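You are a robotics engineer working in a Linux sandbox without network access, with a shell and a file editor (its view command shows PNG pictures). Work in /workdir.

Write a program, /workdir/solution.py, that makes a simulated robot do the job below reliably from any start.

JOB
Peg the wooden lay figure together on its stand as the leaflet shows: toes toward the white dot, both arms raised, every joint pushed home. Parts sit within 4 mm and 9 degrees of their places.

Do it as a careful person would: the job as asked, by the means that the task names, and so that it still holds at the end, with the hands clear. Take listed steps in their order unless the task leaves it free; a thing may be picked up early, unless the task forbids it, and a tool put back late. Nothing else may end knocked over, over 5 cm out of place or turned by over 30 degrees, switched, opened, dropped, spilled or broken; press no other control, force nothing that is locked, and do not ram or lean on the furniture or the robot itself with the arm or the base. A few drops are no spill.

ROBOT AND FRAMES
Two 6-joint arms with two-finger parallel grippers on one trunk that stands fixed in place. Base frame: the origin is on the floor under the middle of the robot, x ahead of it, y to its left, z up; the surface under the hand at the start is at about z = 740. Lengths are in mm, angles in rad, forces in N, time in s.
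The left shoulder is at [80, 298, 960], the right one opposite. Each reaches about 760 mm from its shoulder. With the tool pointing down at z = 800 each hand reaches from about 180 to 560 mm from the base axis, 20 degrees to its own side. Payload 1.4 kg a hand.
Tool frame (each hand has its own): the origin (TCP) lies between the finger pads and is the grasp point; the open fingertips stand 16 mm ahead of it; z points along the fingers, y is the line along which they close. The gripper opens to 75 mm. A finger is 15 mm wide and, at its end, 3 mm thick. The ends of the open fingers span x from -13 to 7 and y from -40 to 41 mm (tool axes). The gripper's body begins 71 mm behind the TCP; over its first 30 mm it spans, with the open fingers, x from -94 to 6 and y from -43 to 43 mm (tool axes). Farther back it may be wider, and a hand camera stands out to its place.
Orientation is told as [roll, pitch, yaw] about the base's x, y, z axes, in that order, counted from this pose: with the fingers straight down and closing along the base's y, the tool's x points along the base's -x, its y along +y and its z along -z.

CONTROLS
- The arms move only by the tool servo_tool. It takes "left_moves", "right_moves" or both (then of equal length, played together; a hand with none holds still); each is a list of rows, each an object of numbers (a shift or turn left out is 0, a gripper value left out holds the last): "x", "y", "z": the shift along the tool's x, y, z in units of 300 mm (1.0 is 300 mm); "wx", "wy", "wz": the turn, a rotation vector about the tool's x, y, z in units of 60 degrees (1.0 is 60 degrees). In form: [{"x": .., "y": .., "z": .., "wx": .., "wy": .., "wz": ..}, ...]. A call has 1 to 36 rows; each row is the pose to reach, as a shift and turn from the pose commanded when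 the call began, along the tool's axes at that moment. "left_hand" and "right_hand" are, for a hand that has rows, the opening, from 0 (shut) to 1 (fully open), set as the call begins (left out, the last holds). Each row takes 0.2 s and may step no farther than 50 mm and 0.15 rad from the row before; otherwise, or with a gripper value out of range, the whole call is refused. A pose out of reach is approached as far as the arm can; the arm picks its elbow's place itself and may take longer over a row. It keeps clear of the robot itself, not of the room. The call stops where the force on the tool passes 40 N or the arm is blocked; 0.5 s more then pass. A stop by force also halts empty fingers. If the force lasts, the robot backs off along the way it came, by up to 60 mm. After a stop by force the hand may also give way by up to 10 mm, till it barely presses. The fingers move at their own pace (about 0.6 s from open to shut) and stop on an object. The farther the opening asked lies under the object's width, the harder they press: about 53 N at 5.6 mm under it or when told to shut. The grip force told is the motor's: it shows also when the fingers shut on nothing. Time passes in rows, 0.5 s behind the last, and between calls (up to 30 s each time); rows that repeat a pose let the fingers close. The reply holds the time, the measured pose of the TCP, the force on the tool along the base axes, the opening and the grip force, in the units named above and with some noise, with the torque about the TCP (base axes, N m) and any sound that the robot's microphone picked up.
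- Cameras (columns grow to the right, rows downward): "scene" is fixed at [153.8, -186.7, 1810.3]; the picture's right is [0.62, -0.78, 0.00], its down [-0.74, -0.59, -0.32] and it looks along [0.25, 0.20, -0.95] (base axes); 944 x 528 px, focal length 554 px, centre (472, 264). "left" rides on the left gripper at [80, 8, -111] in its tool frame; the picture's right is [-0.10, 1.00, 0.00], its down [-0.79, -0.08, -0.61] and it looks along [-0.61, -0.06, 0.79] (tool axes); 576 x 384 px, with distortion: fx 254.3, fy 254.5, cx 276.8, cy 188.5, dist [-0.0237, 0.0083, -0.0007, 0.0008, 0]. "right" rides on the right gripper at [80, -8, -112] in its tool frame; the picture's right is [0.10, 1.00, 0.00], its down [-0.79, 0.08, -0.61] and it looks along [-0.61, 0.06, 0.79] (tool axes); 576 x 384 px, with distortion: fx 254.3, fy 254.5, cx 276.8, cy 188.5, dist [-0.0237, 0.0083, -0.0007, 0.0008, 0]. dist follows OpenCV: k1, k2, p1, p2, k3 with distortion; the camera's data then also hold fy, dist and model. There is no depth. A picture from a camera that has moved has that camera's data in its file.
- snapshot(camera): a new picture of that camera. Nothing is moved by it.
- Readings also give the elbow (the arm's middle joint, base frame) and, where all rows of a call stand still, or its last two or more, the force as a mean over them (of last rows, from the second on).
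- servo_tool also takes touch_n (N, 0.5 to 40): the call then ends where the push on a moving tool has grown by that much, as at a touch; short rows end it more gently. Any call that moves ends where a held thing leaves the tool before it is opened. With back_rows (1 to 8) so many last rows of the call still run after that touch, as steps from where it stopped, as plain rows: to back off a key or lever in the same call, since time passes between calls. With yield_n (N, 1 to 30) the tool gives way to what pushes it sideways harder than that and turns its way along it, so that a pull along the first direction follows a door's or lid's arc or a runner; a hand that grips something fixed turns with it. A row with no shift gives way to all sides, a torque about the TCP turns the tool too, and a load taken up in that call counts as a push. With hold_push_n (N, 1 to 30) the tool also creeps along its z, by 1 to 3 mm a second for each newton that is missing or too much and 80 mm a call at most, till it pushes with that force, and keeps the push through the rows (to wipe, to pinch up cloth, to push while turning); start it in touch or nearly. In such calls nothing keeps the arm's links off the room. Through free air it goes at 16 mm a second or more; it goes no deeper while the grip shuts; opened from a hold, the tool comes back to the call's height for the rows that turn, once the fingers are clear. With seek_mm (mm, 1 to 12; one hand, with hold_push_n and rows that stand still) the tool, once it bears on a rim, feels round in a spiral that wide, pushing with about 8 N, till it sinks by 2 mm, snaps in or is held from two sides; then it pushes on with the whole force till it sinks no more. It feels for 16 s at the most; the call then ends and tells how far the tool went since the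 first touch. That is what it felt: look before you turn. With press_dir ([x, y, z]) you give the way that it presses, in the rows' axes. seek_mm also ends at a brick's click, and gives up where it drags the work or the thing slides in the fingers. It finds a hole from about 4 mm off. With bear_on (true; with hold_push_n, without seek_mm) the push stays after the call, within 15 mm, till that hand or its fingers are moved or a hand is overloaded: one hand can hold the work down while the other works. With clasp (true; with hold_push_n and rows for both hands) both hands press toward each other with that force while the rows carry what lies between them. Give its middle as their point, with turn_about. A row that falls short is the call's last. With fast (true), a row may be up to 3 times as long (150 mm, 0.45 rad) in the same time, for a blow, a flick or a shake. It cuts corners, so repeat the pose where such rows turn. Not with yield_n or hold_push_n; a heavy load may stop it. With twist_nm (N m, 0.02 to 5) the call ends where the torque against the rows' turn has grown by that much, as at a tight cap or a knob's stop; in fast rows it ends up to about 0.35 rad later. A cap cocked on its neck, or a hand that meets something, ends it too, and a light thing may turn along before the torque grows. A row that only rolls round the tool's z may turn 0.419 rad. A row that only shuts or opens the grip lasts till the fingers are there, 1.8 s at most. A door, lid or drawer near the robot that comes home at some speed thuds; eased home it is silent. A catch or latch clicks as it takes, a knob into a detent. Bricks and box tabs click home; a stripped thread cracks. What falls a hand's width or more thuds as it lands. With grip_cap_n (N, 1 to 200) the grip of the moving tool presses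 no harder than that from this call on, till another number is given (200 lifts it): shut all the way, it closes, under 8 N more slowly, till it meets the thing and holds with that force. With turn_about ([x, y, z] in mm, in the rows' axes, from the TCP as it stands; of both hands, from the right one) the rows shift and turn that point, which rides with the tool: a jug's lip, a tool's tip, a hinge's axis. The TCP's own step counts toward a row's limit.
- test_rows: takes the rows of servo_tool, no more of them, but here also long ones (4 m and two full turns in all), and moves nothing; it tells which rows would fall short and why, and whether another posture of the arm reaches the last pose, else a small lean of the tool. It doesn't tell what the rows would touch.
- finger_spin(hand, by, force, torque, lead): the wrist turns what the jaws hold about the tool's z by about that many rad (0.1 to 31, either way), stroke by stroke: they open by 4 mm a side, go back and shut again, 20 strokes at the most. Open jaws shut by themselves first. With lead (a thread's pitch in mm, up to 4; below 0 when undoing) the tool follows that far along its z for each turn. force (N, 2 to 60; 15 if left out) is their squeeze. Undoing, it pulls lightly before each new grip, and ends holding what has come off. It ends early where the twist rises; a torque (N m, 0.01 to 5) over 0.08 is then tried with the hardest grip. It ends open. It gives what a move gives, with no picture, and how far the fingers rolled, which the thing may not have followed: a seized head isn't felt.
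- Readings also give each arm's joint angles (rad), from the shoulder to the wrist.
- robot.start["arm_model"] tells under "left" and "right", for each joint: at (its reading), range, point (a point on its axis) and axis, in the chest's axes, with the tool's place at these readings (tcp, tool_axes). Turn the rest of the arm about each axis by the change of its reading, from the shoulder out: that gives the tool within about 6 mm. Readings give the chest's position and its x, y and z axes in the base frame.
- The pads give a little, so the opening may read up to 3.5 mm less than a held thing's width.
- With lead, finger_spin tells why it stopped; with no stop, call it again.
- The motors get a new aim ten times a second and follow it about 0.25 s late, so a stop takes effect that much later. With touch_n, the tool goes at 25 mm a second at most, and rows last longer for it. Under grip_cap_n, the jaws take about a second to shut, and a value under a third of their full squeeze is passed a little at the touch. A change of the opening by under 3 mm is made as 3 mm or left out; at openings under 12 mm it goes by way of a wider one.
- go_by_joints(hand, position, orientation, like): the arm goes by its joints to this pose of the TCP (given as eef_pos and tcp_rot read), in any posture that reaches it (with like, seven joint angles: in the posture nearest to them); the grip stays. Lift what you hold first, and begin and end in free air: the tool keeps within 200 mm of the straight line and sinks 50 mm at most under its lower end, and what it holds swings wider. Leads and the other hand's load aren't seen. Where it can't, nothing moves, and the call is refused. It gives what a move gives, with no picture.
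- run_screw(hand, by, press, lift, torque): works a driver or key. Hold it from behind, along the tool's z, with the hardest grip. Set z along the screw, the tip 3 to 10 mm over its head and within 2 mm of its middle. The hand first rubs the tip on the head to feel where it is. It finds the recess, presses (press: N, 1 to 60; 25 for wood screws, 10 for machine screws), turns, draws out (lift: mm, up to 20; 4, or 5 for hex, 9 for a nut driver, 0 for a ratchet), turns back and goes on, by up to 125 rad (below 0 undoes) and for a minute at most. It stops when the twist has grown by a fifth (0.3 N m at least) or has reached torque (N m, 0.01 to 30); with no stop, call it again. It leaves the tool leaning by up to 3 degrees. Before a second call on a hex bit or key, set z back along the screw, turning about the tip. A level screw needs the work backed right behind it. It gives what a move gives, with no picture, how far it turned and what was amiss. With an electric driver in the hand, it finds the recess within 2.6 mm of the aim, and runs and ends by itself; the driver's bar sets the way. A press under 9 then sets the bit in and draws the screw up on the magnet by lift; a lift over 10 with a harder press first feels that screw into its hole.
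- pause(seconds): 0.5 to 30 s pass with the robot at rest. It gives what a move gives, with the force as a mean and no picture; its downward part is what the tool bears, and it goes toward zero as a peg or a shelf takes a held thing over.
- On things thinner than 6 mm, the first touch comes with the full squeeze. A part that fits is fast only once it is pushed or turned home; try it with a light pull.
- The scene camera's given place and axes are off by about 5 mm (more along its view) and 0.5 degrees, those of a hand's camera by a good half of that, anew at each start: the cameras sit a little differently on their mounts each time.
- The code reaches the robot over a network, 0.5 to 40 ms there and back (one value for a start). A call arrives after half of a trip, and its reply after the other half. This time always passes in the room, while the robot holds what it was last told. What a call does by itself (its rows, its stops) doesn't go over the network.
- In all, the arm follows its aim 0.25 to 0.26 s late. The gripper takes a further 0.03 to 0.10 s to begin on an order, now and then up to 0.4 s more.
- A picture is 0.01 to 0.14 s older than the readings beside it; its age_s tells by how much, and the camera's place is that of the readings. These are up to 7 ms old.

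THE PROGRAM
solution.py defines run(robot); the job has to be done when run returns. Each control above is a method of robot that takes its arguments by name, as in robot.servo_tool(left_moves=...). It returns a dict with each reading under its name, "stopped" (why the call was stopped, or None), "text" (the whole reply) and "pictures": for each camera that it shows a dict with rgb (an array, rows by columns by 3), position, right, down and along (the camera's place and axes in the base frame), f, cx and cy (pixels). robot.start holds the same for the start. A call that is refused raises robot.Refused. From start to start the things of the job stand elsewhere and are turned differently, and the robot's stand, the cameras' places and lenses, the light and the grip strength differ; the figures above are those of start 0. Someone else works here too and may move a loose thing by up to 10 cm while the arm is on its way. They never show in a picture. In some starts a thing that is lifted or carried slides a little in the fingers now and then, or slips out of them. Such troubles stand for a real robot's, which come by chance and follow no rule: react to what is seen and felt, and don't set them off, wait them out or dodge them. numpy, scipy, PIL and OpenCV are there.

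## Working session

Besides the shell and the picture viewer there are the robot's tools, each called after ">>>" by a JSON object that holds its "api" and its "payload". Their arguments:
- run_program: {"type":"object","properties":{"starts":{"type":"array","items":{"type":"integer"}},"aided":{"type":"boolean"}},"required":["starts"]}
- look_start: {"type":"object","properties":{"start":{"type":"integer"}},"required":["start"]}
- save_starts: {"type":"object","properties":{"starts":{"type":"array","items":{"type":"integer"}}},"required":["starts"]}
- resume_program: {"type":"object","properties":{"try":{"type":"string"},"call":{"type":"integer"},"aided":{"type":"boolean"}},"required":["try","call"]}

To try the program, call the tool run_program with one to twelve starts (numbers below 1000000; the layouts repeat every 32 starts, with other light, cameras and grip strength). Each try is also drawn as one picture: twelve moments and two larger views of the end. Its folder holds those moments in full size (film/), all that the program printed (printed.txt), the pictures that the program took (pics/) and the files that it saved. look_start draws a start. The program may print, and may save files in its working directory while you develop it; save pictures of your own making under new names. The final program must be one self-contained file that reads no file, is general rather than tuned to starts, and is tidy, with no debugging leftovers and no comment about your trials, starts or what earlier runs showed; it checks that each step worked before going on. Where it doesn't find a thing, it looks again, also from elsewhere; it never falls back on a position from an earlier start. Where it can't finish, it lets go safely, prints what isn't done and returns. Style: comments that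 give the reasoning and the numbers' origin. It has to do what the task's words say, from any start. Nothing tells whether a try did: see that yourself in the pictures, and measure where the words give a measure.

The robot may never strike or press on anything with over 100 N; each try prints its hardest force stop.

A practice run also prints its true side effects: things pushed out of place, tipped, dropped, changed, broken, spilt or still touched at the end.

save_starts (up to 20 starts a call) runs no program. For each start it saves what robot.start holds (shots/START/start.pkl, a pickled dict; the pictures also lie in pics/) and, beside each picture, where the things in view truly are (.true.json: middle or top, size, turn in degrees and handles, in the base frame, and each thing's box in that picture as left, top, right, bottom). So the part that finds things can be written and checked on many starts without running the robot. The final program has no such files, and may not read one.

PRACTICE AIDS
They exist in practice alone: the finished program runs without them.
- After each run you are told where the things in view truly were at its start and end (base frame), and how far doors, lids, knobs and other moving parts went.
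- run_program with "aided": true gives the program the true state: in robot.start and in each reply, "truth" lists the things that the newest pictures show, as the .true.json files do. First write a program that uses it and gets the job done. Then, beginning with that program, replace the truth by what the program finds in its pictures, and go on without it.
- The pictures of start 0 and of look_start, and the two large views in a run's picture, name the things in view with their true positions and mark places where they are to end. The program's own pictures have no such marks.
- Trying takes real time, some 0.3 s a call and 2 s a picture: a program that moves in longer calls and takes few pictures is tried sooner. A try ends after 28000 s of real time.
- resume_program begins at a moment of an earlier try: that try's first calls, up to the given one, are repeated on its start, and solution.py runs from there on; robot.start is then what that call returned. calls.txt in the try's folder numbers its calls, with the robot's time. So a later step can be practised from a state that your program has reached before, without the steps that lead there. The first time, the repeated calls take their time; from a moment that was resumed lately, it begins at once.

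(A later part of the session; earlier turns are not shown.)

```bash
cd /workdir; ls; ls src dev runs; wc -l src/* dev/*
```

```text
__pycache__
dev
lay.py
pics
runs
shots
solution.py
src
start0
v
dev:
D.pkl
P.npy
a2.py
b1.py
cal0.py
cal1.py
cal2.py
e1.py
e2.py
e3.py
e4.py
e5.py
e6.py
e7.py
e8.py
e9.py
exp_base.py
f0.py
fing.py
kin.py
lib.py
mk.sh
offline.py
pinfit.py
rec.py
shape.pkl
shapefit.py
sim.py
state.py
stiff.py
t3.py
t4.py
t5.py
vis0.py
xbase.py

runs:
002_start0
003_start0
003_start32
003_start64
004_start0
004_start64
005_start0
005_start3
006_start0
006_start3
007_start0
007_start3
008_start0
009_start0
010_start0
011_start0
012_start0
013_start0

src:
s0_head.py
s1_geom.py
s2_view.py
s3_calib.py
s4_shapes.py
s5_fit.py
s6_hand.py
s7_plan.py
s8_bench.py
s9_job.py
      26 src/s0_head.py
     159 src/s1_geom.py
      95 src/s2_view.py
     240 src/s3_calib.py
     172 src/s4_shapes.py
     107 src/s5_fit.py
     326 src/s6_hand.py
     176 src/s7_plan.py
     129 src/s8_bench.py
     225 src/s9_job.py
  126249 dev/D.pkl
       1 dev/P.npy
      15 dev/a2.py
      15 dev/b1.py
      56 dev/cal0.py
      51 dev/cal1.py
       6 dev/cal2.py
      28 dev/e1.py
      32 dev/e2.py
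      32 dev/e3.py
      29 dev/e4.py
      29 dev/e5.py
     115 dev/e6.py
      23 dev/e7.py
     148 dev/e8.py
      16 dev/e9.py
      62 dev/exp_base.py
      12 dev/f0.py
      41 dev/fing.py
      42 dev/kin.py
      46 dev/lib.py
       3 dev/mk.sh
      17 dev/offline.py
      20 dev/pinfit.py
      16 dev/rec.py
     137 dev/shape.pkl
     112 dev/shapefit.py
      44 dev/sim.py
      22 dev/state.py
      12 dev/stiff.py
      21 dev/t3.py
      15 dev/t4.py
      17 dev/t5.py
      31 dev/vis0.py
      56 dev/xbase.py
  129226 total
```

```bash
cd /workdir; cat src/s0_head.py src/s1_geom.py src/s2_view.py src/s3_calib.py
```

```text
"""Pegs the wooden lay figure together on its stand.

Lengths are in mm and angles in rad unless a name or comment says otherwise. All places are kept in
the board frame: its origin lies on the mat under the stand's rod, z is up, and the white dot lies
toward -x. The board carries 17 small pins, which serve as the calibration target for both arms.
"""
import copy
import functools
import itertools

import cv2
import numpy as np
from scipy.linalg import block_diag
from scipy.spatial import ConvexHull, cKDTree
from scipy.spatial.distance import cdist
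from scipy.spatial.transform import Rotation

cv2.setNumThreads(1)
DEG = np.pi / 180
UP = np.array([0., 0., 1.])


class Trouble(Exception):
    """A step did not work; the message says what was seen or felt."""


# ---------------------------------------------------------------------------------------------
# Poses (4 x 4, also in stacks) and the arm's nominal kinematics
# ---------------------------------------------------------------------------------------------

def shift(x=0., y=0., z=0.):
    M = np.eye(4)
    M[:3, 3] = x, y, z
    return M


def turn(axis, angle):
    """A turn about x (0), y (1) or z (2); a stack of turns for an array of angles."""
    angle = np.asarray(angle, float)
    M = np.zeros(angle.shape + (4, 4))
    i, j = (axis + 1) % 3, (axis + 2) % 3
    M[..., 3, 3] = M[..., axis, axis] = 1
    M[..., i, i] = M[..., j, j] = np.cos(angle)
    M[..., j, i] = np.sin(angle)
    M[..., i, j] = -M[..., j, i]
    return M


def inv(M):
    N = np.zeros_like(M)
    N[..., :3, :3] = np.swapaxes(M[..., :3, :3], -1, -2)
    N[..., :3, 3] = -(N[..., :3, :3] @ M[..., :3, 3:])[..., 0]
    N[..., 3, 3] = 1
    return N


def motion(v):
    """The pose for a 6-vector of shift (mm) and rotation vector (degrees)."""
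    v = np.asarray(v, float)
    M = np.zeros(v.shape[:-1] + (4, 4))
    M[..., :3, :3] = Rotation.from_rotvec(v[..., 3:] * DEG).as_matrix()
    M[..., :3, 3] = v[..., :3]
    M[..., 3, 3] = 1
    return M


def gap(A, B):
    """The 6-vector that leads from A to B in A's axes: B = A @ motion(gap(A, B))."""
    D = inv(A) @ B
    return np.concatenate([D[..., :3, 3], Rotation.from_matrix(D[..., :3, :3]).as_rotvec() / DEG], -1)


def carry(M, points):
    """The points as seen from outside the frame M (or from outside each frame of a stack)."""
    return np.asarray(points, float) @ np.swapaxes(M[..., :3, :3], -1, -2) + (
        M[..., None, :3, 3] if M.ndim > 2 else M[:3, 3])


def placed(M, position):
    M = M.copy()
    M[..., :3, 3] = position
    return M


def norm(v):
    return np.linalg.norm(v, axis=-1)


def unit(v):
    return v / np.maximum(norm(v), 1e-9)[..., None]


def wrap(angle, period=2 * np.pi):
    return (angle + period / 2) % period - period / 2


def grid(*axes):
    return np.stack(np.meshgrid(*axes, indexing='ij'), -1).reshape(-1, len(axes))


def skew(v):
    return np.cross(np.eye(3), v[..., None, :])


def tool_axes(heading, pitch, roll=0.):
    """The tool leaning by pitch from straight down toward heading, then rolled about the fingers."""
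    return turn(2, heading) @ turn(1, np.pi - np.asarray(pitch)) @ turn(2, roll)


# The chain of robot.start["arm_model"], turned back to zero readings: (axis, offset to the joint).
# Both arms are alike once the left one's first, fifth and sixth readings are negated.
CHAIN = ((2, (0, 0, 0)), (1, (20, 0, 0)), (1, (0, 0, 264)), (1, (-60, 0, 245)), (0, (0, 0, 74)), (2, (0, 0, 0)))
WRIST_TO_TCP = np.array([44, 0, 166.3])
JOINT_LOW = np.array([-2.5, -1.536, 0.035, -1.536, -1.536, -2.059])
JOINT_HIGH = np.array([2.5, 2.059, 3.054, 1.536, 1.536, 2.059])
STRAIGHT_ELBOW = np.arctan2(60, 245)
SIDE = {'left': 1, 'right': -1}


def link_frames(q):
    """The frames of the six joints and of the tool, from the arm's root."""
    frames, M = [], np.eye(4)
    for j, (axis, offset) in enumerate(CHAIN):
        M = M @ shift(*offset) @ turn(axis, q[..., j])
        frames.append(M)
    return frames + [M @ shift(*WRIST_TO_TCP)]


def forward(q):
    return link_frames(q)[-1]


def backward(M):
    """The elbow-up joints for a tool pose; out of reach the elbow comes out straight."""
    wrist = M[..., :3, 3] - M[..., :3, :3] @ WRIST_TO_TCP
    q1 = np.arctan2(wrist[..., 1], wrist[..., 0])
    R = turn(2, -q1) @ M
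    q5 = -np.arcsin(np.clip(R[..., 1, 2], -1, 1))
    pitch = np.arctan2(R[..., 0, 2], R[..., 2, 2]) % (2 * np.pi)
    R = turn(0, -q5) @ turn(1, -pitch) @ R
    out = np.hypot(wrist[..., 0], wrist[..., 1]) - 20 - 74 * np.sin(pitch)
    up = wrist[..., 2] - 74 * np.cos(pitch)
    upper, fore = 264, np.hypot(60, 245)
    bend = np.arccos(np.clip((out ** 2 + up ** 2 - upper ** 2 - fore ** 2) / (2 * upper * fore), -1, 1))
    q2 = np.arctan2(out, up) - np.arctan2(fore * np.sin(bend), upper + fore * np.cos(bend))
    q3 = bend + STRAIGHT_ELBOW
    return np.stack([q1, q2, q3, pitch - q2 - q3, q5, np.arctan2(R[..., 1, 0], R[..., 0, 0])], -1)


def slack(q):
    """How far (rad) the nearest joint is from its stop; a nearly straight elbow counts as a stop."""
    room = np.minimum(q - JOINT_LOW, JOINT_HIGH - q).min(-1)
    return np.minimum(room, (q[..., 2] - STRAIGHT_ELBOW - 0.2) / 2)


def jacobian(q, point=None):
    """Shift (mm) of a point of the tool and turn (rad) per rad of each joint, in the root's axes."""
    frames = link_frames(q)
    point = frames[-1][..., :3, 3] if point is None else point
    axes = [F[..., :3, axis] for F, (axis, _) in zip(frames, CHAIN)]
    return np.stack([np.concatenate([np.cross(a, point - F[..., :3, 3]), a], -1)
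                     for a, F in zip(axes, frames)], -1)


def weight_torque(q):
    """Roughly what each joint carries (N m); the calibration finds how far that bends it."""
    frames = link_frames(q)
    torque = np.zeros(q.shape)
    for last, centre, kg in ((1, (0, 0, 130), 1.2), (2, (-50, 0, 120), 1.), (4, (0, 0, 0), .7), (5, (0, 0, 90), .7)):
        point = (frames[last] @ np.r_[centre, 1.])[..., :3]
        for j in range(1, last + 1):
            lever = np.cross(point - frames[j][..., :3, 3], -UP)
            torque[..., j] += 0.00981 * kg * (lever * frames[j][..., :3, CHAIN[j][0]]).sum(-1)
    return torque


def nominal_mount(side):
    """The hand camera (right, down, along) in the tool frame, as the robot's data give it."""
    along = unit(np.array([-0.609, -0.0595 * side, 0.791]))
    right = unit(np.cross(along, UP))
    M = shift(80, 7.85 * side, -111)
    M[:3, :3] = np.c_[right, np.cross(along, right), along]
    return M


# ---------------------------------------------------------------------------------------------
# Pictures
# ---------------------------------------------------------------------------------------------

def sample(image, uv):
    """The image between its pixels, at an array (n, m, 2) of places."""
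    uv = uv.astype(np.float32)
    return cv2.remap(image, uv[..., 0], uv[..., 1], cv2.INTER_LINEAR, borderMode=cv2.BORDER_REPLICATE)


class View:
    """One picture with its lens, the camera's pose in the board frame and that pose's covariance."""

    def __init__(self, picture):
        self.rgb = np.asarray(picture['rgb'])
        self.size = np.array(self.rgb.shape[1::-1])
        self.focal = np.array([picture['f'], picture.get('fy', picture['f'])], float)
        self.centre = np.array([picture['cx'], picture['cy']], float)
        self.dist = np.array(picture.get('dist', np.zeros(5)), float)
        left, _, right = np.linalg.svd(np.c_[picture['right'], picture['down'], picture['along']])
        self.told = shift(*picture['position'])
        self.told[:3, :3] = left @ right
        self.pose, self.cov = self.told, np.eye(6)
        self.hand = self.reading = None
        self.own_jaws, self.other_jaws = [], []
        self.cache = {}

    def local(self, points, pose=None):
        pose = self.pose if pose is None else pose
        return (np.asarray(points, float) - pose[:3, 3]) @ pose[:3, :3]

    def pixels(self, local):
        flat = local[..., :2] / np.maximum(local[..., 2:], 1.)
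        x, y = flat[..., 0], flat[..., 1]
        k1, k2, p1, p2, _ = self.dist
        r2 = np.minimum(x * x + y * y, 3.)
        gain = 1 + k1 * r2 + k2 * r2 * r2
        bent = np.stack([x * gain + 2 * p1 * x * y + p2 * (r2 + 2 * x * x),
                         y * gain + 2 * p2 * x * y + p1 * (r2 + 2 * y * y)], -1)
        return bent * self.focal + self.centre

    def project(self, points, pose=None):
        return self.pixels(self.local(points, pose))

    def inside(self, uv, border=0):
        return ((uv >= border) & (uv <= self.size - 1 - border)).all(-1)

    def shows(self, point, radius=0.):
        """Whether a ball reaches into the picture; below zero, whether a point lies that far inside."""
        local = self.local(point)
        return local[2] > 40 and self.inside(self.pixels(local), -radius * self.focal[0] / local[2])

    def rays(self, uv):
        K = np.array([[self.focal[0], 0, self.centre[0]], [0, self.focal[1], self.centre[1]], [0, 0, 1]])
        flat = cv2.undistortPoints(np.asarray(uv, float).reshape(-1, 1, 2), K, self.dist).reshape(-1, 2)
        return np.c_[flat, np.ones(len(flat))] @ self.pose[:3, :3].T

    def on_level(self, uv, z):
        """Where the pixels' rays meet the height z; very far away where they don't."""
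        rays, eye = self.rays(uv), self.pose[:3, 3]
        return eye + rays * ((z - eye[2]) / np.minimum(rays[:, 2], -1e-3))[:, None]

    def flow(self, local):
        """Pixels (n, 2, 3) by which points move per mm along the camera's axes."""
        J = np.zeros((len(local), 2, 3))
        J[:, 0, 0], J[:, 1, 1] = self.focal
        J[:, :, 2] = -self.focal * local[:, :2] / local[:, 2:]
        return J / local[:, 2, None, None]

    def own_flow(self, local):
        """Pixels (n, 2, 6) by which points move per mm and degree of the camera's own motion."""
        J = self.flow(local)
        return np.concatenate([-J, J @ skew(local) * DEG], -1)

    @property
    def screens(self):
        """The grippers that hide things; the camera's own one moves with it."""
        return [Body(jaws.shape, self.pose @ jaws.pose) for jaws in self.own_jaws] + self.other_jaws

    @property
    def smooth(self):
        if 'smooth' not in self.cache:
            self.cache['smooth'] = cv2.GaussianBlur(self.rgb.astype(np.float32), (0, 0), 0.7)
        return self.cache['smooth']

    @property
    def warmth(self):
        """Red over blue: about 0.2 on wood, 0 on grey and white, -0.1 on the mat."""
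        return warmth(self.smooth)


def warmth(rgb):
    return (rgb[..., 0] - rgb[..., 2]) / (rgb.sum(-1) + 15)


# ---------------------------------------------------------------------------------------------
# Calibration: where each hand and its camera truly are
# ---------------------------------------------------------------------------------------------

# The board as measured in pictures: a 760 x 320 mat, 11 mm thick, with its pins' middles 3.3 mm up.
MAT_LOW, MAT_HIGH, TABLE_Z = np.array([-220., -380.]), np.array([100., 380.]), -11.
PINS = np.array([(x, y, 3.3) for x, ys in ((45, (300,)), (50, (210, 140, -140, -210, -280)),
                                           (-50, (290, 140, -140, -230)), (-145, (140, -140)),
                                           (-155, (290, 220, 45, -50, -250))) for y in ys])

# The edges of the left hand's open fingers in its tool frame (the right hand mirrors them), each
# run with the finger on the same side. They are the mean of many camera mountings.
FINGER_EDGES = [np.array(edge) for edge in (
    [(6, -57.8, -42.7), (6, -55.5, -37.1), (6, -52.9, -31.0), (6, -50.1, -24.4), (6, -47.1, -17.1),
     (6, -44.1, -8.6), (6, -42.2, 2.3), (6, -39.9, 14.6)],
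    [(3.1, -37.5, 16.5), (-7.2, -37.5, 14.8), (-13.8, -37.5, 7.5), (-19.9, -37.5, -0.2),
     (-25.3, -37.5, -8.2), (-30.5, -37.5, -15.9), (-35.4, -37.5, -23.3), (-40.1, -37.5, -30.5)],
    [(-30.6, 37.5, -21.8), (-26.4, 37.5, -14.8), (-22.2, 37.5, -7.4), (-17.7, 37.5, 0.2),
     (-12.0, 37.5, 7.0), (-6.0, 37.5, 13.8), (3.9, 37.5, 14.4)],
    [(6, 40.2, 14.8), (6, 43.1, -0.4), (6, 45.6, -13.0), (6, 49.5, -22.3), (6, 52.9, -30.5),
     (6, 56.0, -37.8), (6, 58.7, -44.3), (6, 60.5, -50.8), (6, 60.7, -57.3)])]


def peak_offset(strength, offsets):
    """Where along each row the strength peaks, by a parabola through the top three, and how high."""
    k = np.clip(strength.argmax(1), 1, len(offsets) - 2)
    a, b, c = (strength[np.arange(len(k)), k + i] for i in (-1, 0, 1))
    step = np.clip(0.5 * (a - c) / np.minimum(a - 2 * b + c, -1e-9), -1, 1)
    return offsets[k] + step * (offsets[1] - offsets[0]), b


def fit_mount(view, side):
    """How far (6-vector in the tool frame) the camera sits off its mount, from the open fingers."""
    points = np.concatenate(FINGER_EDGES) * [1, side, 1]
    ahead = points + 0.01 * np.concatenate([np.gradient(e, axis=0) for e in FINGER_EDGES]) * [1, side, 1]
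    grey = view.smooth.mean(2)

    def edges(x):
        camera = motion(x) @ nominal_mount(side)
        uv = view.project(points, camera)
        along = unit(view.project(ahead, camera) - uv)
        flow = np.stack([view.project(points, motion(x + d) @ nominal_mount(side)) - uv for d in np.eye(6)], -1)
        return uv, side * np.c_[along[:, 1], -along[:, 0]], flow

    uv, normal, flow = edges(np.zeros(6))
    shifts = grid(*[np.arange(-10, 10.1)] * 3)
    moved = uv + np.einsum('nij,gj->gni', flow[..., :3], shifts)
    out, on = sample(grey, moved + 2 * normal), sample(grey, moved - 2 * normal)
    contrast = np.clip((out - on) / (out + on + 10), -.3, .3).mean(1) - 2e-4 * (shifts ** 2).sum(1)
    x = np.r_[shifts[contrast.argmax()], 0, 0, 0]
    prior = 1 / np.array([3, 3, 3, .3, .3, .3]) ** 2
    offsets = np.arange(-3, 3.01, .5)
    for _ in range(5):
        uv, normal, flow = edges(x)
        profile = sample(grey, uv[:, None] + offsets[:, None] * normal[:, None])
        miss, strength = peak_offset(profile[:, 2:] - profile[:, :-2], offsets[1:-1])
        weight = (strength > 5) / (0.3 ** 2 + miss ** 2)
        J = np.einsum('ni,nij->nj', normal, flow)
        x = x + np.linalg.solve(J.T * weight @ J + np.diag(prior), J.T @ (weight * miss) - prior * x)
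    return x if np.mean((strength > 5) & (abs(miss) < .6)) > .6 else None


def pin_blobs(view):
    """The middles of small warm spots with nothing but mat around them."""
    warm = view.warmth
    around = cv2.medianBlur(np.clip(warm * 400 + 128, 0, 255).astype(np.uint8), 31)
    rise = warm - (around.astype(np.float32) - 128) / 400
    count, _, boxes, middles = cv2.connectedComponentsWithStats((rise > 0.055).astype(np.uint8))
    depths = view.local(view.on_level(middles, PINS[0, 2]))[:, 2]
    found = []
    for (x, y, w, h, area), depth in zip(boxes[1:], depths[1:]):
        width = np.sqrt(4 * area / np.pi) * depth / view.focal[0]
        if area < 4 or not 4 < width < 13 or max(w, h) > 2.2 * min(w, h) or \
                not view.inside(np.array([(x, y), (x + w, y + h)]), 3).all():
            continue
        box = np.s_[y - 3:y + h + 3, x - 3:x + w + 3]
        rim = np.ones((h + 6, w + 6), bool)
        rim[1:-1, 1:-1] = False
        light = view.smooth[box].sum(2)[rim]
        top = rise[box].max()
        if top < 0.09 or np.percentile(warm[box][rim], 90) > warm[box].max() - 0.1 or \
                np.median(warm[box][rim]) > 0.02 or light.min() < 0.35 * np.median(light):
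            continue
        weight = np.clip(rise[box] / top - 0.25, 0, 0.5)
        rows, columns = np.mgrid[box]
        found.append(np.array([(weight * columns).sum(), (weight * rows).sum()]) / weight.sum())
    return np.array(found).reshape(-1, 2)


def pose_from_points(view, points, uv, start, noise):
    """The camera pose that fits known points and the view's own pose, with the points' evidence.

    Evidence is (pose, H, b): a step d from that pose costs d'Hd - 2b'd."""
    pose, prior = start, np.linalg.inv(view.cov)
    for _ in range(6):
        local = view.local(points, pose)
        miss = uv - view.pixels(local)
        weight = np.repeat(1 / (noise ** 2 + 0.25 * (miss ** 2).sum(1)), 2)
        J = view.own_flow(local).reshape(-1, 6)
        H, b = J.T * weight @ J, J.T @ (weight * miss.ravel())
        evidence = (pose, H, b)
        pose = pose @ motion(np.linalg.solve(H + prior, b + prior @ gap(pose, view.pose)))
    return pose, evidence


def match_pins(view, least):
    """The pins' evidence on the camera's pose, or None where fewer than least of them agree."""
    blobs = pin_blobs(view)
    if len(blobs) < least:
        return None
    seen = view.on_level(blobs, PINS[0, 2]) @ [1, 1j, 0]
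    pins = PINS @ [1, 1j, 0]
    # Each pair of spots, taken for each pair of pins, gives a turn, a scale and a shift on the mat.
    i, j = np.triu_indices(len(seen), 1)
    k, m = np.nonzero(1 - np.eye(len(pins)))
    factor = (pins[k] - pins[m]) / (seen[i] - seen[j])[:, None]
    a, b = np.nonzero((abs(np.log(abs(factor))) < 0.2) & (abs(np.angle(factor)) < 0.5))
    mapped = (seen - seen[i[a], None]) * factor[a, b, None] + pins[k[b], None]
    reach = 10 + 4 * np.sqrt(np.trace(view.cov[:3, :3])) + 25 * np.sqrt(np.trace(view.cov[3:, 3:]))
    mapped = np.concatenate([seen[None], mapped[np.median(abs(mapped - seen), 1) < reach]])
    distance = abs(mapped[..., None] - pins)
    votes = np.exp(-(distance.min(2) / 10) ** 2).sum(1)
    best, most, tried = None, least - 1, set()
    for guess in np.argsort(-votes)[:40]:
        which, close = distance[guess].argmin(1), distance[guess].min(1) < 14
        key = tuple(np.where(close, which, -1))
        if key in tried or len(tried) > 5:
            continue
        tried.add(key)
        pose = view.pose
        for tolerance in (5, 2.5, 1.2):
            if close.sum() < least:
                break
            pose, evidence = pose_from_points(view, PINS[which[close]], blobs[close], pose, 0.25)
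            miss, which = cKDTree(view.project(PINS, pose)).query(blobs)
            close = miss < tolerance
        else:
            step = gap(view.pose, pose)
            if close.sum() > most and step @ np.linalg.solve(view.cov, step) < 60:
                best, most = evidence, close.sum()
    return best


class Calibration:
    """Turns an arm's readings into true poses in the board frame, fitted to all its pictures so far.

    The 28 numbers (mm and degrees): the root's pose, an offset for each joint, the sag of four
    joints per N m, the play of each joint, and a last correction at the tool. A reading is the six
    motor angles and, for each joint, the side (-1 to 1) of its play that the motor leans on."""

    # The board may stand anywhere before the robot; the rest follows the robot's description.
    MEAN = np.r_[np.zeros(12), 0, 0, .5, .5, .15, .02, .02, .05, .12, .12, np.zeros(6)]
    SPREAD = np.r_[150, 150, 6, .7, .7, 12, 1, 2, 2, 2.5, 2.5, 2.5, .12, .15, .7, .7,
                   .08, .04, .04, .06, .08, .08, 1.5, 1.5, 1.5, .3, .3, .3]
    # What no model explains from one picture to the next, per joint in degrees.
    SCATTER = np.array([.12, .05, .05, .08, .13, .13])

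    def __init__(self, side):
        self.side = side
        self.first_root = shift(60 - 520, 300 * side - 50, 960 - 751)
        self.x, self.cov = self.MEAN.copy(), np.diag(self.SPREAD ** 2)
        self.mount = nominal_mount(side)
        self.mount_fits, self.evidence = [], []

    @property
    def play(self):
        return np.maximum(self.x[16:22], 0.02) * DEG

    @property
    def root(self):
        return self.first_root @ motion(self.x[:6])

    def bend(self, q, x=None):
        """True joint angles less the motors', play aside."""
        x = self.x if x is None else x
        return (x[6:12] + np.r_[0, x[12:16], 0] * weight_torque(q)) * DEG

    def joints(self, reading, x=None):
        x = self.x if x is None else x
        q, lean = reading[..., :6], reading[..., 6:]
        return q + self.bend(q, x) - x[16:22] * DEG * lean

    def tool(self, joints, x=None):
        x = self.x if x is None else x
        return self.first_root @ motion(x[:6]) @ forward(joints) @ motion(x[22:])

    def solve(self, tool):
        """The true joint angles that put the tool there."""
        return backward(inv(self.root) @ tool @ inv(motion(self.x[22:])))

    def cameras(self, readings):
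        """The camera poses, their change with the 28 numbers, and their scatter."""
        joints = self.joints(readings)
        poses = self.tool(joints) @ self.mount
        slopes = [gap(poses, self.tool(self.joints(readings, x), x) @ self.mount)
                  for x in self.x + 0.01 * np.eye(len(self.x))]
        wobble = np.stack([gap(poses, self.tool(joints + d) @ self.mount) for d in np.diag(self.SCATTER * DEG)], -1)
        scatter = wobble @ np.swapaxes(wobble, -1, -2) + np.diag(np.r_[[.2] * 3, [.03] * 3] ** 2)
        return poses, np.stack(slopes, -1) / 0.01, scatter

    def place(self, view):
        poses, slopes, scatter = self.cameras(view.reading[None])
        view.pose, view.cov = poses[0], slopes[0] @ self.cov @ slopes[0].T + scatter[0]

    def learn_mount(self, view):
        fit = fit_mount(view, self.side)
        if fit is not None:
            self.mount_fits.append(fit)
            self.mount = motion(np.median(self.mount_fits, 0)) @ nominal_mount(self.side)

    def learn(self, reading, evidence):
        self.evidence.append((reading,) + evidence)
        readings, poses, H, b = map(np.array, zip(*self.evidence))
        prior = 1 / self.SPREAD ** 2
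        for _ in range(6):
            model, J, scatter = self.cameras(readings)
            soften = np.linalg.inv(np.eye(6) + H @ scatter)
            weight = soften @ H
            pull = (soften @ (b[..., None] - H @ gap(poses, model)[..., None]))[..., 0]
            # A picture that the rest contradict counts less; the newest one has not been fitted yet.
            surprise = np.einsum('ni,nij,nj->n', pull, np.linalg.pinv(weight, 1e-7, hermitian=True), pull)
            trust = 1 / (1 + surprise / max(15, np.median(surprise)))
            if len(trust) < 6:
                trust[:] = 1
            information = np.einsum('n,nik,nij,njl->kl', trust, J, weight, J, optimize=True) + np.diag(prior)
            step = np.linalg.solve(information, np.einsum('n,nik,ni->k', trust, J, pull) - prior * (self.x - self.MEAN))
            self.x = self.x + step
            if abs(step).max() < 0.05:
                break
        self.cov = np.linalg.inv(information)


def apply_evidence(view, evidence):
    """Moves the view to the pose that its evidence and its present pose agree on."""
    pose, H, b = evidence
    prior = np.linalg.inv(view.cov)
    view.cov = np.linalg.inv(H + prior)
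    view.pose = pose @ motion(view.cov @ (b + prior @ gap(pose, view.pose)))
```

```bash
cd /workdir; cat src/s4_shapes.py src/s5_fit.py
```

```text
# ---------------------------------------------------------------------------------------------
# The parts: convex pieces measured in close pictures, and how they go together
# ---------------------------------------------------------------------------------------------

WOOD, DARK, OTHER = range(3)


def lathe(*rings, sides=24, power=2.):
    """The corners of a turned piece, from rings (z, radius) or (z, radius along x, radius along y)."""
    c, s = np.cos(np.arange(sides) * 2 * np.pi / sides), np.sin(np.arange(sides) * 2 * np.pi / sides)
    bulge = (abs(c) ** power + abs(s) ** power) ** (-1 / power)
    return np.concatenate([np.c_[ring[1] * c * bulge, ring[-1] * s * bulge, np.full(sides, ring[0])] for ring in rings])


def bead(z, radius, low, high, x=0.):
    """A ball around (x, 0, z), cut flat at the heights low and high."""
    angles = np.linspace(*np.arcsin((np.array([low, high]) - z) / radius), 8)
    return lathe(*zip(z + radius * np.sin(angles), radius * np.cos(angles))) + [x, 0, 0]


def block(low, high):
    return grid(*zip(low, high)).astype(float)


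class Piece:
    """A convex solid."""

    def __init__(self, corners, finish=WOOD):
        self.corners, self.finish = corners, finish
        self.hull = ConvexHull(corners)
        self.planes = np.unique(self.hull.equations.round(4), axis=0)
        self.centre = (corners.min(0) + corners.max(0)) / 2
        self.radius = norm(corners - self.centre).max()

    def depth(self, points):
        return -(points @ self.planes[:, :3].T + self.planes[:, 3]).max(-1)

    def crossing(self, eye, points, grown=0.):
        """Where the ray from eye through each point (at 1) enters the piece; inf where it misses."""
        rays = points - eye
        found = np.full(len(points), np.inf)
        near = norm(np.cross(unit(rays), self.centre - eye)) < self.radius + max(grown, 0)
        if near.any():
            height, rate = self.planes[:, :3] @ eye + self.planes[:, 3] - grown, rays[near] @ self.planes[:, :3].T
            at = -height / np.where(rate == 0, 1e-9, rate)
            enter, leave = np.where(rate < 0, at, 0).max(1), np.where(rate >= 0, at, np.inf).min(1)
            found[near] = np.where(enter < leave, enter, np.inf)
        return found

    def balls(self):
        """A few balls that stand for the piece to within about 1.5 mm."""
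        faces = self.corners[self.hull.simplices]
        mixes = np.random.default_rng(0).dirichlet([.7] * 3, 1 + 1200 // len(faces))
        bare = np.r_[self.corners, (mixes @ faces).reshape(-1, 3)]
        half = np.ptp(self.corners, axis=0) / 2
        centres = self.centre + grid(*[np.arange(-(h // 2), h // 2 + 1) * 2 for h in half])
        radii = self.depth(centres) + 0.8
        centres, radii = centres[radii > 2], radii[radii > 2]
        covers = cdist(centres, bare) < radii[:, None] + 2
        chosen = []
        while covers.shape[1] > 0.04 * len(bare) and covers.any():
            chosen.append((covers.sum(1) + 0.01 * radii).argmax())
            covers = covers[:, ~covers[chosen[-1]]]
        return np.c_[centres[chosen], radii[chosen]]


def peg(x, z, square=False, height=12.):
    """A dark peg, 6 mm across, with its chamfer."""
    rings = (0, 2.95), (height - 1.6, 2.95), (height, 1.85)
    corners = np.concatenate([block((-r, -r, h), (r, r, h))[::2] for h, r in rings]) if square else lathe(*rings, sides=12)
    return Piece(corners + [x, 0, z], DARK)


class Shape:
    """A kind of part. Its origin is the mouth of its socket, z is up, and toes point along -y.

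    period: the turn about z after which it looks the same (0 for a round part).
    grips: where the pads may lie, as (height, direction of closing or None for any, width, cost).
    lies: how it rests when it has fallen over, as (tilt, azimuth of the side that is down) in degrees;
    in these poses its centre of mass lies lowest."""

    def __init__(self, name, period, grips, *pieces, lies=()):
        self.name, self.period, self.grips = name, period, grips
        self.pieces = [p if isinstance(p, Piece) else Piece(p) for p in pieces]
        self.corners = np.concatenate([p.corners for p in self.pieces])
        self.centre = (self.corners.min(0) + self.corners.max(0)) / 2
        self.radius = norm(self.corners - self.centre).max()
        rests = [turn(1, tilt * DEG) @ turn(2, -azimuth * DEG) for tilt, azimuth in ((0, 0), *lies)]
        # Each resting pose, the upright one first, with its middle over the origin of a level surface.
        self.rests = [placed(M, -np.r_[carry(M, self.centre)[:2], carry(M, self.corners)[:, 2].min()]) for M in rests]

    def balls(self):
        return np.concatenate([p.balls() for p in self.pieces])


X, Y = np.eye(3)[:2]
FOOT = Shape('foot', 2 * np.pi, [(13, X, 19.5, 0), (18, None, 18, .5), (27, None, 6, 3)],
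             lathe((0, 10), (7, 10), (14, 9.3), (21, 8)),
             np.array([(s * x, -y, k * (16.4 - 0.325 * y)) for s in (1, -1) for k in (0, 1)
                       for x, y in ((8.6, 4.7), (9.8, 18.3), (10.3, 24.5), (9.2, 32.5), (4.3, 38))]),
             peg(0, 21), lies=[(96, 0), (96, 180)])
SHIN = Shape('shin', 0, [(34, None, 21.4, 0), (55.7, None, 19.4, 1.5)],
             lathe((0, 7), (10, 8.3), (20, 9.7), (30, 10.5), (36, 10.7), (42, 10), (48, 7)),
             bead(55.7, 9.7, 48, 62), peg(0, 62), lies=[(88, 0)])
THIGH = Shape('thigh', 0, [(41, None, 26, 0), (58, None, 22.6, 1.5)],
              lathe((0, 9.1), (12, 10.5), (24, 11.7), (36, 12.9), (46, 13.1), (51, 8.2)),
              bead(58.1, 11.3, 50, 66), peg(0, 66), lies=[(85, 0)])
PELVIS = Shape('pelvis', np.pi, [(16, Y, 36, 0), (16, X, 67, 2), (42, X, 6, 3), (42, Y, 6, 3)],
               lathe((0, 33.5, 17.6), (8, 33.5, 18.1), (20, 33.3, 18), (28, 30.3, 16.4), (36, 22.8, 12.3),
                     sides=32, power=3.), peg(0, 36, True), lies=[(90, 90)])
WAIST = Shape('waist ball', np.pi / 2, [(13, None, 31, 0), (28, X, 6, 3), (28, Y, 6, 3)],
              bead(11, 15.5, 0, 22), peg(0, 22, True), lies=[(116, 0)])
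TORSO = Shape('torso', np.pi, [(34, Y, 39.6, 0), (49, None, 38, 2), (64, None, 6, 3)],
              lathe((0, 25.6, 13.7), (10, 31.3, 16), (20, 35.7, 18.2), (30, 39.1, 19.8), (42.5, 39.9, 19.9), sides=32),
              lathe((42.5, 20, 19.1), (48, 18.6, 18.2), (54, 15.3, 14.8), (58, 9.2, 9.2)),
              peg(0, 58), peg(32, 42.5, True), peg(-32, 42.5, True), lies=[(84, 90), (107, 90)])
NECK = Shape('neck', 0, [(12, None, 16, 0), (23, None, 6, 3)],
             lathe((0, 8.9), (6, 7.8)), lathe((6, 7.8), (17, 8)), peg(0, 17), lies=[(93, 0)])
HEAD = Shape('head', 0, [(25, None, 32.6, 0)],
             lathe((0, 8.1), (6, 11.8), (13, 14.7), (21, 16.3), (28, 16.3), (35, 14.2), (41, 9.7), (44, 2.5)),
             lies=[(82, 0)])
ARM = Shape('arm', 2 * np.pi, [(11, None, 22, 0)],
            bead(8.6, 11.1, 0, 19.6), bead(9.5, 10.4, 0, 17.2, 53),
            lathe((8, 7.5), (19, 8.9), (32, 8), (46, 6.6), sides=16)[:, [2, 0, 1]] + [0, 0, 9.5],
            peg(53, 17.2), lies=[(113, 90), (113, -90)])
FOREARM = Shape('forearm', 0, [(14, None, 17, 0), (40, None, 14.4, 1.5)],
                lathe((0, 7), (8, 8.6), (16, 8.4), (26, 7.1), (34, 6.1)), bead(39.9, 7.2, 34, 44),
                peg(0, 44), lies=[(93, 0)])
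HAND = Shape('hand', np.pi, [(15, Y, 14.2, 0), (15, X, 22.3, .3), (23, Y, 13.6, 1), (23, X, 21, 1.3)],
             lathe((0, 9.8, 6.2), (6, 10.9, 7.1), (14, 11.2, 7.1), (23, 10.2, 6.6), (30, 8.1, 5.3), (36, 3.3, 2.1)),
             lies=[(96, 90)])
STAND = Shape('stand', 2 * np.pi, [], Piece(lathe((0, 64), (13.5, 64), (18, 59), (20, 52), sides=48), OTHER),
              Piece(lathe((20, 1.95), (187, 1.95), sides=8), OTHER), peg(19, 20, True, 10), peg(-19, 20, True, 10))
STAND.balls = np.r_[[(0, 0, z, 2.5) for z in range(21, 187, 3)], [(x, 0, 26, 5) for x in (19, -19)]]

# The leaflet's steps in their order: the part, the step that it sits on (None: the stand), its place
# there and its turn. Steps of the same shape may be done in either order.
STEPS = [(FOOT, None, (19, 0, 20), 0), (FOOT, None, (-19, 0, 20), 0),
         (SHIN, 0, (0, 0, 21), 0), (SHIN, 1, (0, 0, 21), 0),
         (THIGH, 2, (0, 0, 62), 0), (THIGH, 3, (0, 0, 62), 0),
         (PELVIS, None, (0, 0, 169), 0), (WAIST, 6, (0, 0, 36), 0), (TORSO, 7, (0, 0, 22), 0),
         (NECK, 8, (0, 0, 58), 0), (HEAD, 9, (0, 0, 17), 0),
         (ARM, 8, (32, 0, 42.5), 0), (ARM, 8, (-32, 0, 42.5), np.pi),
         (FOREARM, 11, (53, 0, 17.2), 0), (FOREARM, 12, (53, 0, 17.2), 0),
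         (HAND, 13, (0, 0, 44), 0), (HAND, 14, (0, 0, 44), 0)]
SHAPES = list(dict.fromkeys(step[0] for step in STEPS))


class Body:
    """A shape somewhere, with the spread (mm, degrees; own axes) of what is known of its pose."""

    def __init__(self, shape, pose, spread=(2, 2, 1, 2, 2, 5)):
        self.shape, self.pose, self.spread = shape, pose, np.array(spread, float)

    @property
    def centre(self):
        return carry(self.pose, self.shape.centre)

    @property
    def balls(self):
        return moved_balls(self.pose, self.shape.balls)

    @property
    def tilt(self):
        return np.arccos(np.clip(self.pose[2, 2], -1, 1))


def moved_balls(M, balls):
    return np.c_[carry(M, balls[:, :3]), balls[:, 3]]


# ---------------------------------------------------------------------------------------------
# Fitting shapes to pictures by their outlines
# ---------------------------------------------------------------------------------------------

def outline(view, body, spacing):
    """Points (own frame) on the outline of the body's pieces, their outward normals in the picture,
    and the number of the piece that each lies on."""
    found = []
    for k, piece in enumerate(body.shape.pieces):
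        uv = view.project(carry(body.pose, piece.corners))
        a = cv2.convexHull(uv.astype(np.float32), returnPoints=False)[:, 0]
        b = np.roll(a, -1)
        sides = uv[b] - uv[a]
        run = np.r_[0, np.cumsum(norm(sides))]
        count = int(np.clip(run[-1] / spacing, 8, 150))
        at = (np.arange(count) + 0.5) * run[-1] / count
        side = np.clip(np.searchsorted(run, at) - 1, 0, len(a) - 1)
        t = ((at - run[side]) / np.maximum(np.diff(run)[side], 1e-9))[:, None]
        found.append((piece.corners[a[side]] * (1 - t) + piece.corners[b[side]] * t,
                      unit(sides[side, ::-1] * [1, -1]), np.full(count, k)))
    return [np.concatenate(column) for column in zip(*found)]


def in_sight(view, points, finish, others, own=None, pieces=None):
    """Which outline points nothing hides, and which of them have no wood of a part right behind."""
    eye = view.pose[:3, 3]
    seen = view.inside(view.project(points), 3) & (view.local(points)[:, 2] > 30)
    clear = np.ones(len(points), bool)
    rays = unit(points - eye)
    for body in others:
        if norm(np.cross(rays, body.centre - eye)).min() > body.shape.radius + 2:
            continue
        back = inv(body.pose)
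        own_eye, own_points = carry(back, eye), carry(back, points)
        for k, piece in enumerate(body.shape.pieces):
            at = piece.crossing(own_eye, own_points, 0.4 if body is own else 1.)
            if body is own:
                at[pieces == k] = np.inf
            seen &= at > 1
            if piece.finish == WOOD:
                clear &= np.isinf(at) | (finish != WOOD)
    return seen, seen & clear


def visible_outline(view, body, others, spacing=2.5):
    """The part of the body's outline that should show as an edge: points, normals and finishes."""
    points, normals, pieces = outline(view, body, spacing)
    finish = np.array([p.finish for p in body.shape.pieces])[pieces]
    around = [body] + [b for b in others if b is not body] + view.screens
    keep = in_sight(view, carry(body.pose, points), finish, around, body, pieces)[1]
    return points[keep], normals[keep], finish[keep]


def find_edges(view, uv, normals, reach):
    """How far (pixels) along each normal the best edge lies, and its strength. A change of colour
    counts more than one of brightness, which a shadow makes too."""
    offsets = np.arange(-reach - 1, reach + 1.01, 0.5)
    profile = sample(view.smooth, uv[:, None] + offsets[:, None] * normals[:, None])
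    change = (profile[:, 2:] - profile[:, :-2]) * np.sqrt(80 / (profile.mean((1, 2), keepdims=True) + 10))
    grey = change.mean(2, keepdims=True)
    strength = np.sqrt(grey[..., 0] ** 2 + 4 * ((change - grey) ** 2).sum(2))
    return peak_offset(strength * np.exp(-(offsets[1:-1] / (2 * reach)) ** 2), offsets[1:-1])


def fit(bodies, views, others=(), reaches=(5, 3.5, 2.5, 1.5, 1.5), keep_views=False):
    """Moves the bodies and the views, each within its spread, until the outlines lie on edges.

    Each body gets its support (the share of its visible outline that lies on an edge), the number
    of points that this rests on, and the covariance of its pose."""
    things = list(bodies) + list(views)
    starts = [thing.pose for thing in things]
    priors = [np.diag(body.spread ** -2) for body in bodies] + [np.linalg.inv(view.cov) for view in views]
    for reach in reaches:
        H = block_diag(*priors)
        pull = np.concatenate([P @ gap(thing.pose, start) for P, thing, start in zip(priors, things, starts)])
        hits = [[np.zeros(0, bool)] for _ in bodies]
        for (i, body), (j, view) in itertools.product(enumerate(bodies), enumerate(views, len(bodies))):
            if not view.shows(body.centre, body.shape.radius):
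                continue
            points, normals, _ = visible_outline(view, body, list(bodies) + list(others))
            if len(points) < 6:
                continue
            local = view.local(carry(body.pose, points))
            miss, strength = find_edges(view, view.pixels(local), normals, reach)
            # Neighbouring points share their errors, hence the factor; an edge on the ground has a shadow.
            weight = (strength > 4) * (abs(miss) < reach) / (3 * ((0.1 + 0.15 * reach) ** 2 + miss ** 2))
            weight *= np.where(carry(body.pose, points)[:, 2] < 1.5, 0.3, 1)
            push = np.einsum('ni,nij->nj', normals, view.flow(local)) @ view.pose[:3, :3].T @ body.pose[:3, :3]
            J = np.c_[push, np.cross(points, push) * DEG, np.einsum('ni,nij->nj', normals, view.own_flow(local))]
            at = np.r_[6 * i:6 * i + 6, 6 * j:6 * j + 6]
            H[np.ix_(at, at)] += J.T * weight @ J
            pull[at] += J.T @ (weight * miss)
            hits[i].append((strength > 4) & (abs(miss) < 0.8))
        cov = np.linalg.inv(H)
        for thing, step in zip(things, (cov @ pull).reshape(-1, 6)):
            thing.pose = thing.pose @ motion(step)
    for i, body in enumerate(bodies):
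        found = np.concatenate(hits[i])
        body.support, body.points = found.sum() / (len(found) + 5), len(found)
        body.cov = cov[6 * i:6 * i + 6, 6 * i:6 * i + 6]
    for j, view in enumerate(views, len(bodies)):
        if keep_views:
            view.cov = cov[6 * j:6 * j + 6, 6 * j:6 * j + 6]
        else:
            view.pose = starts[j]
```

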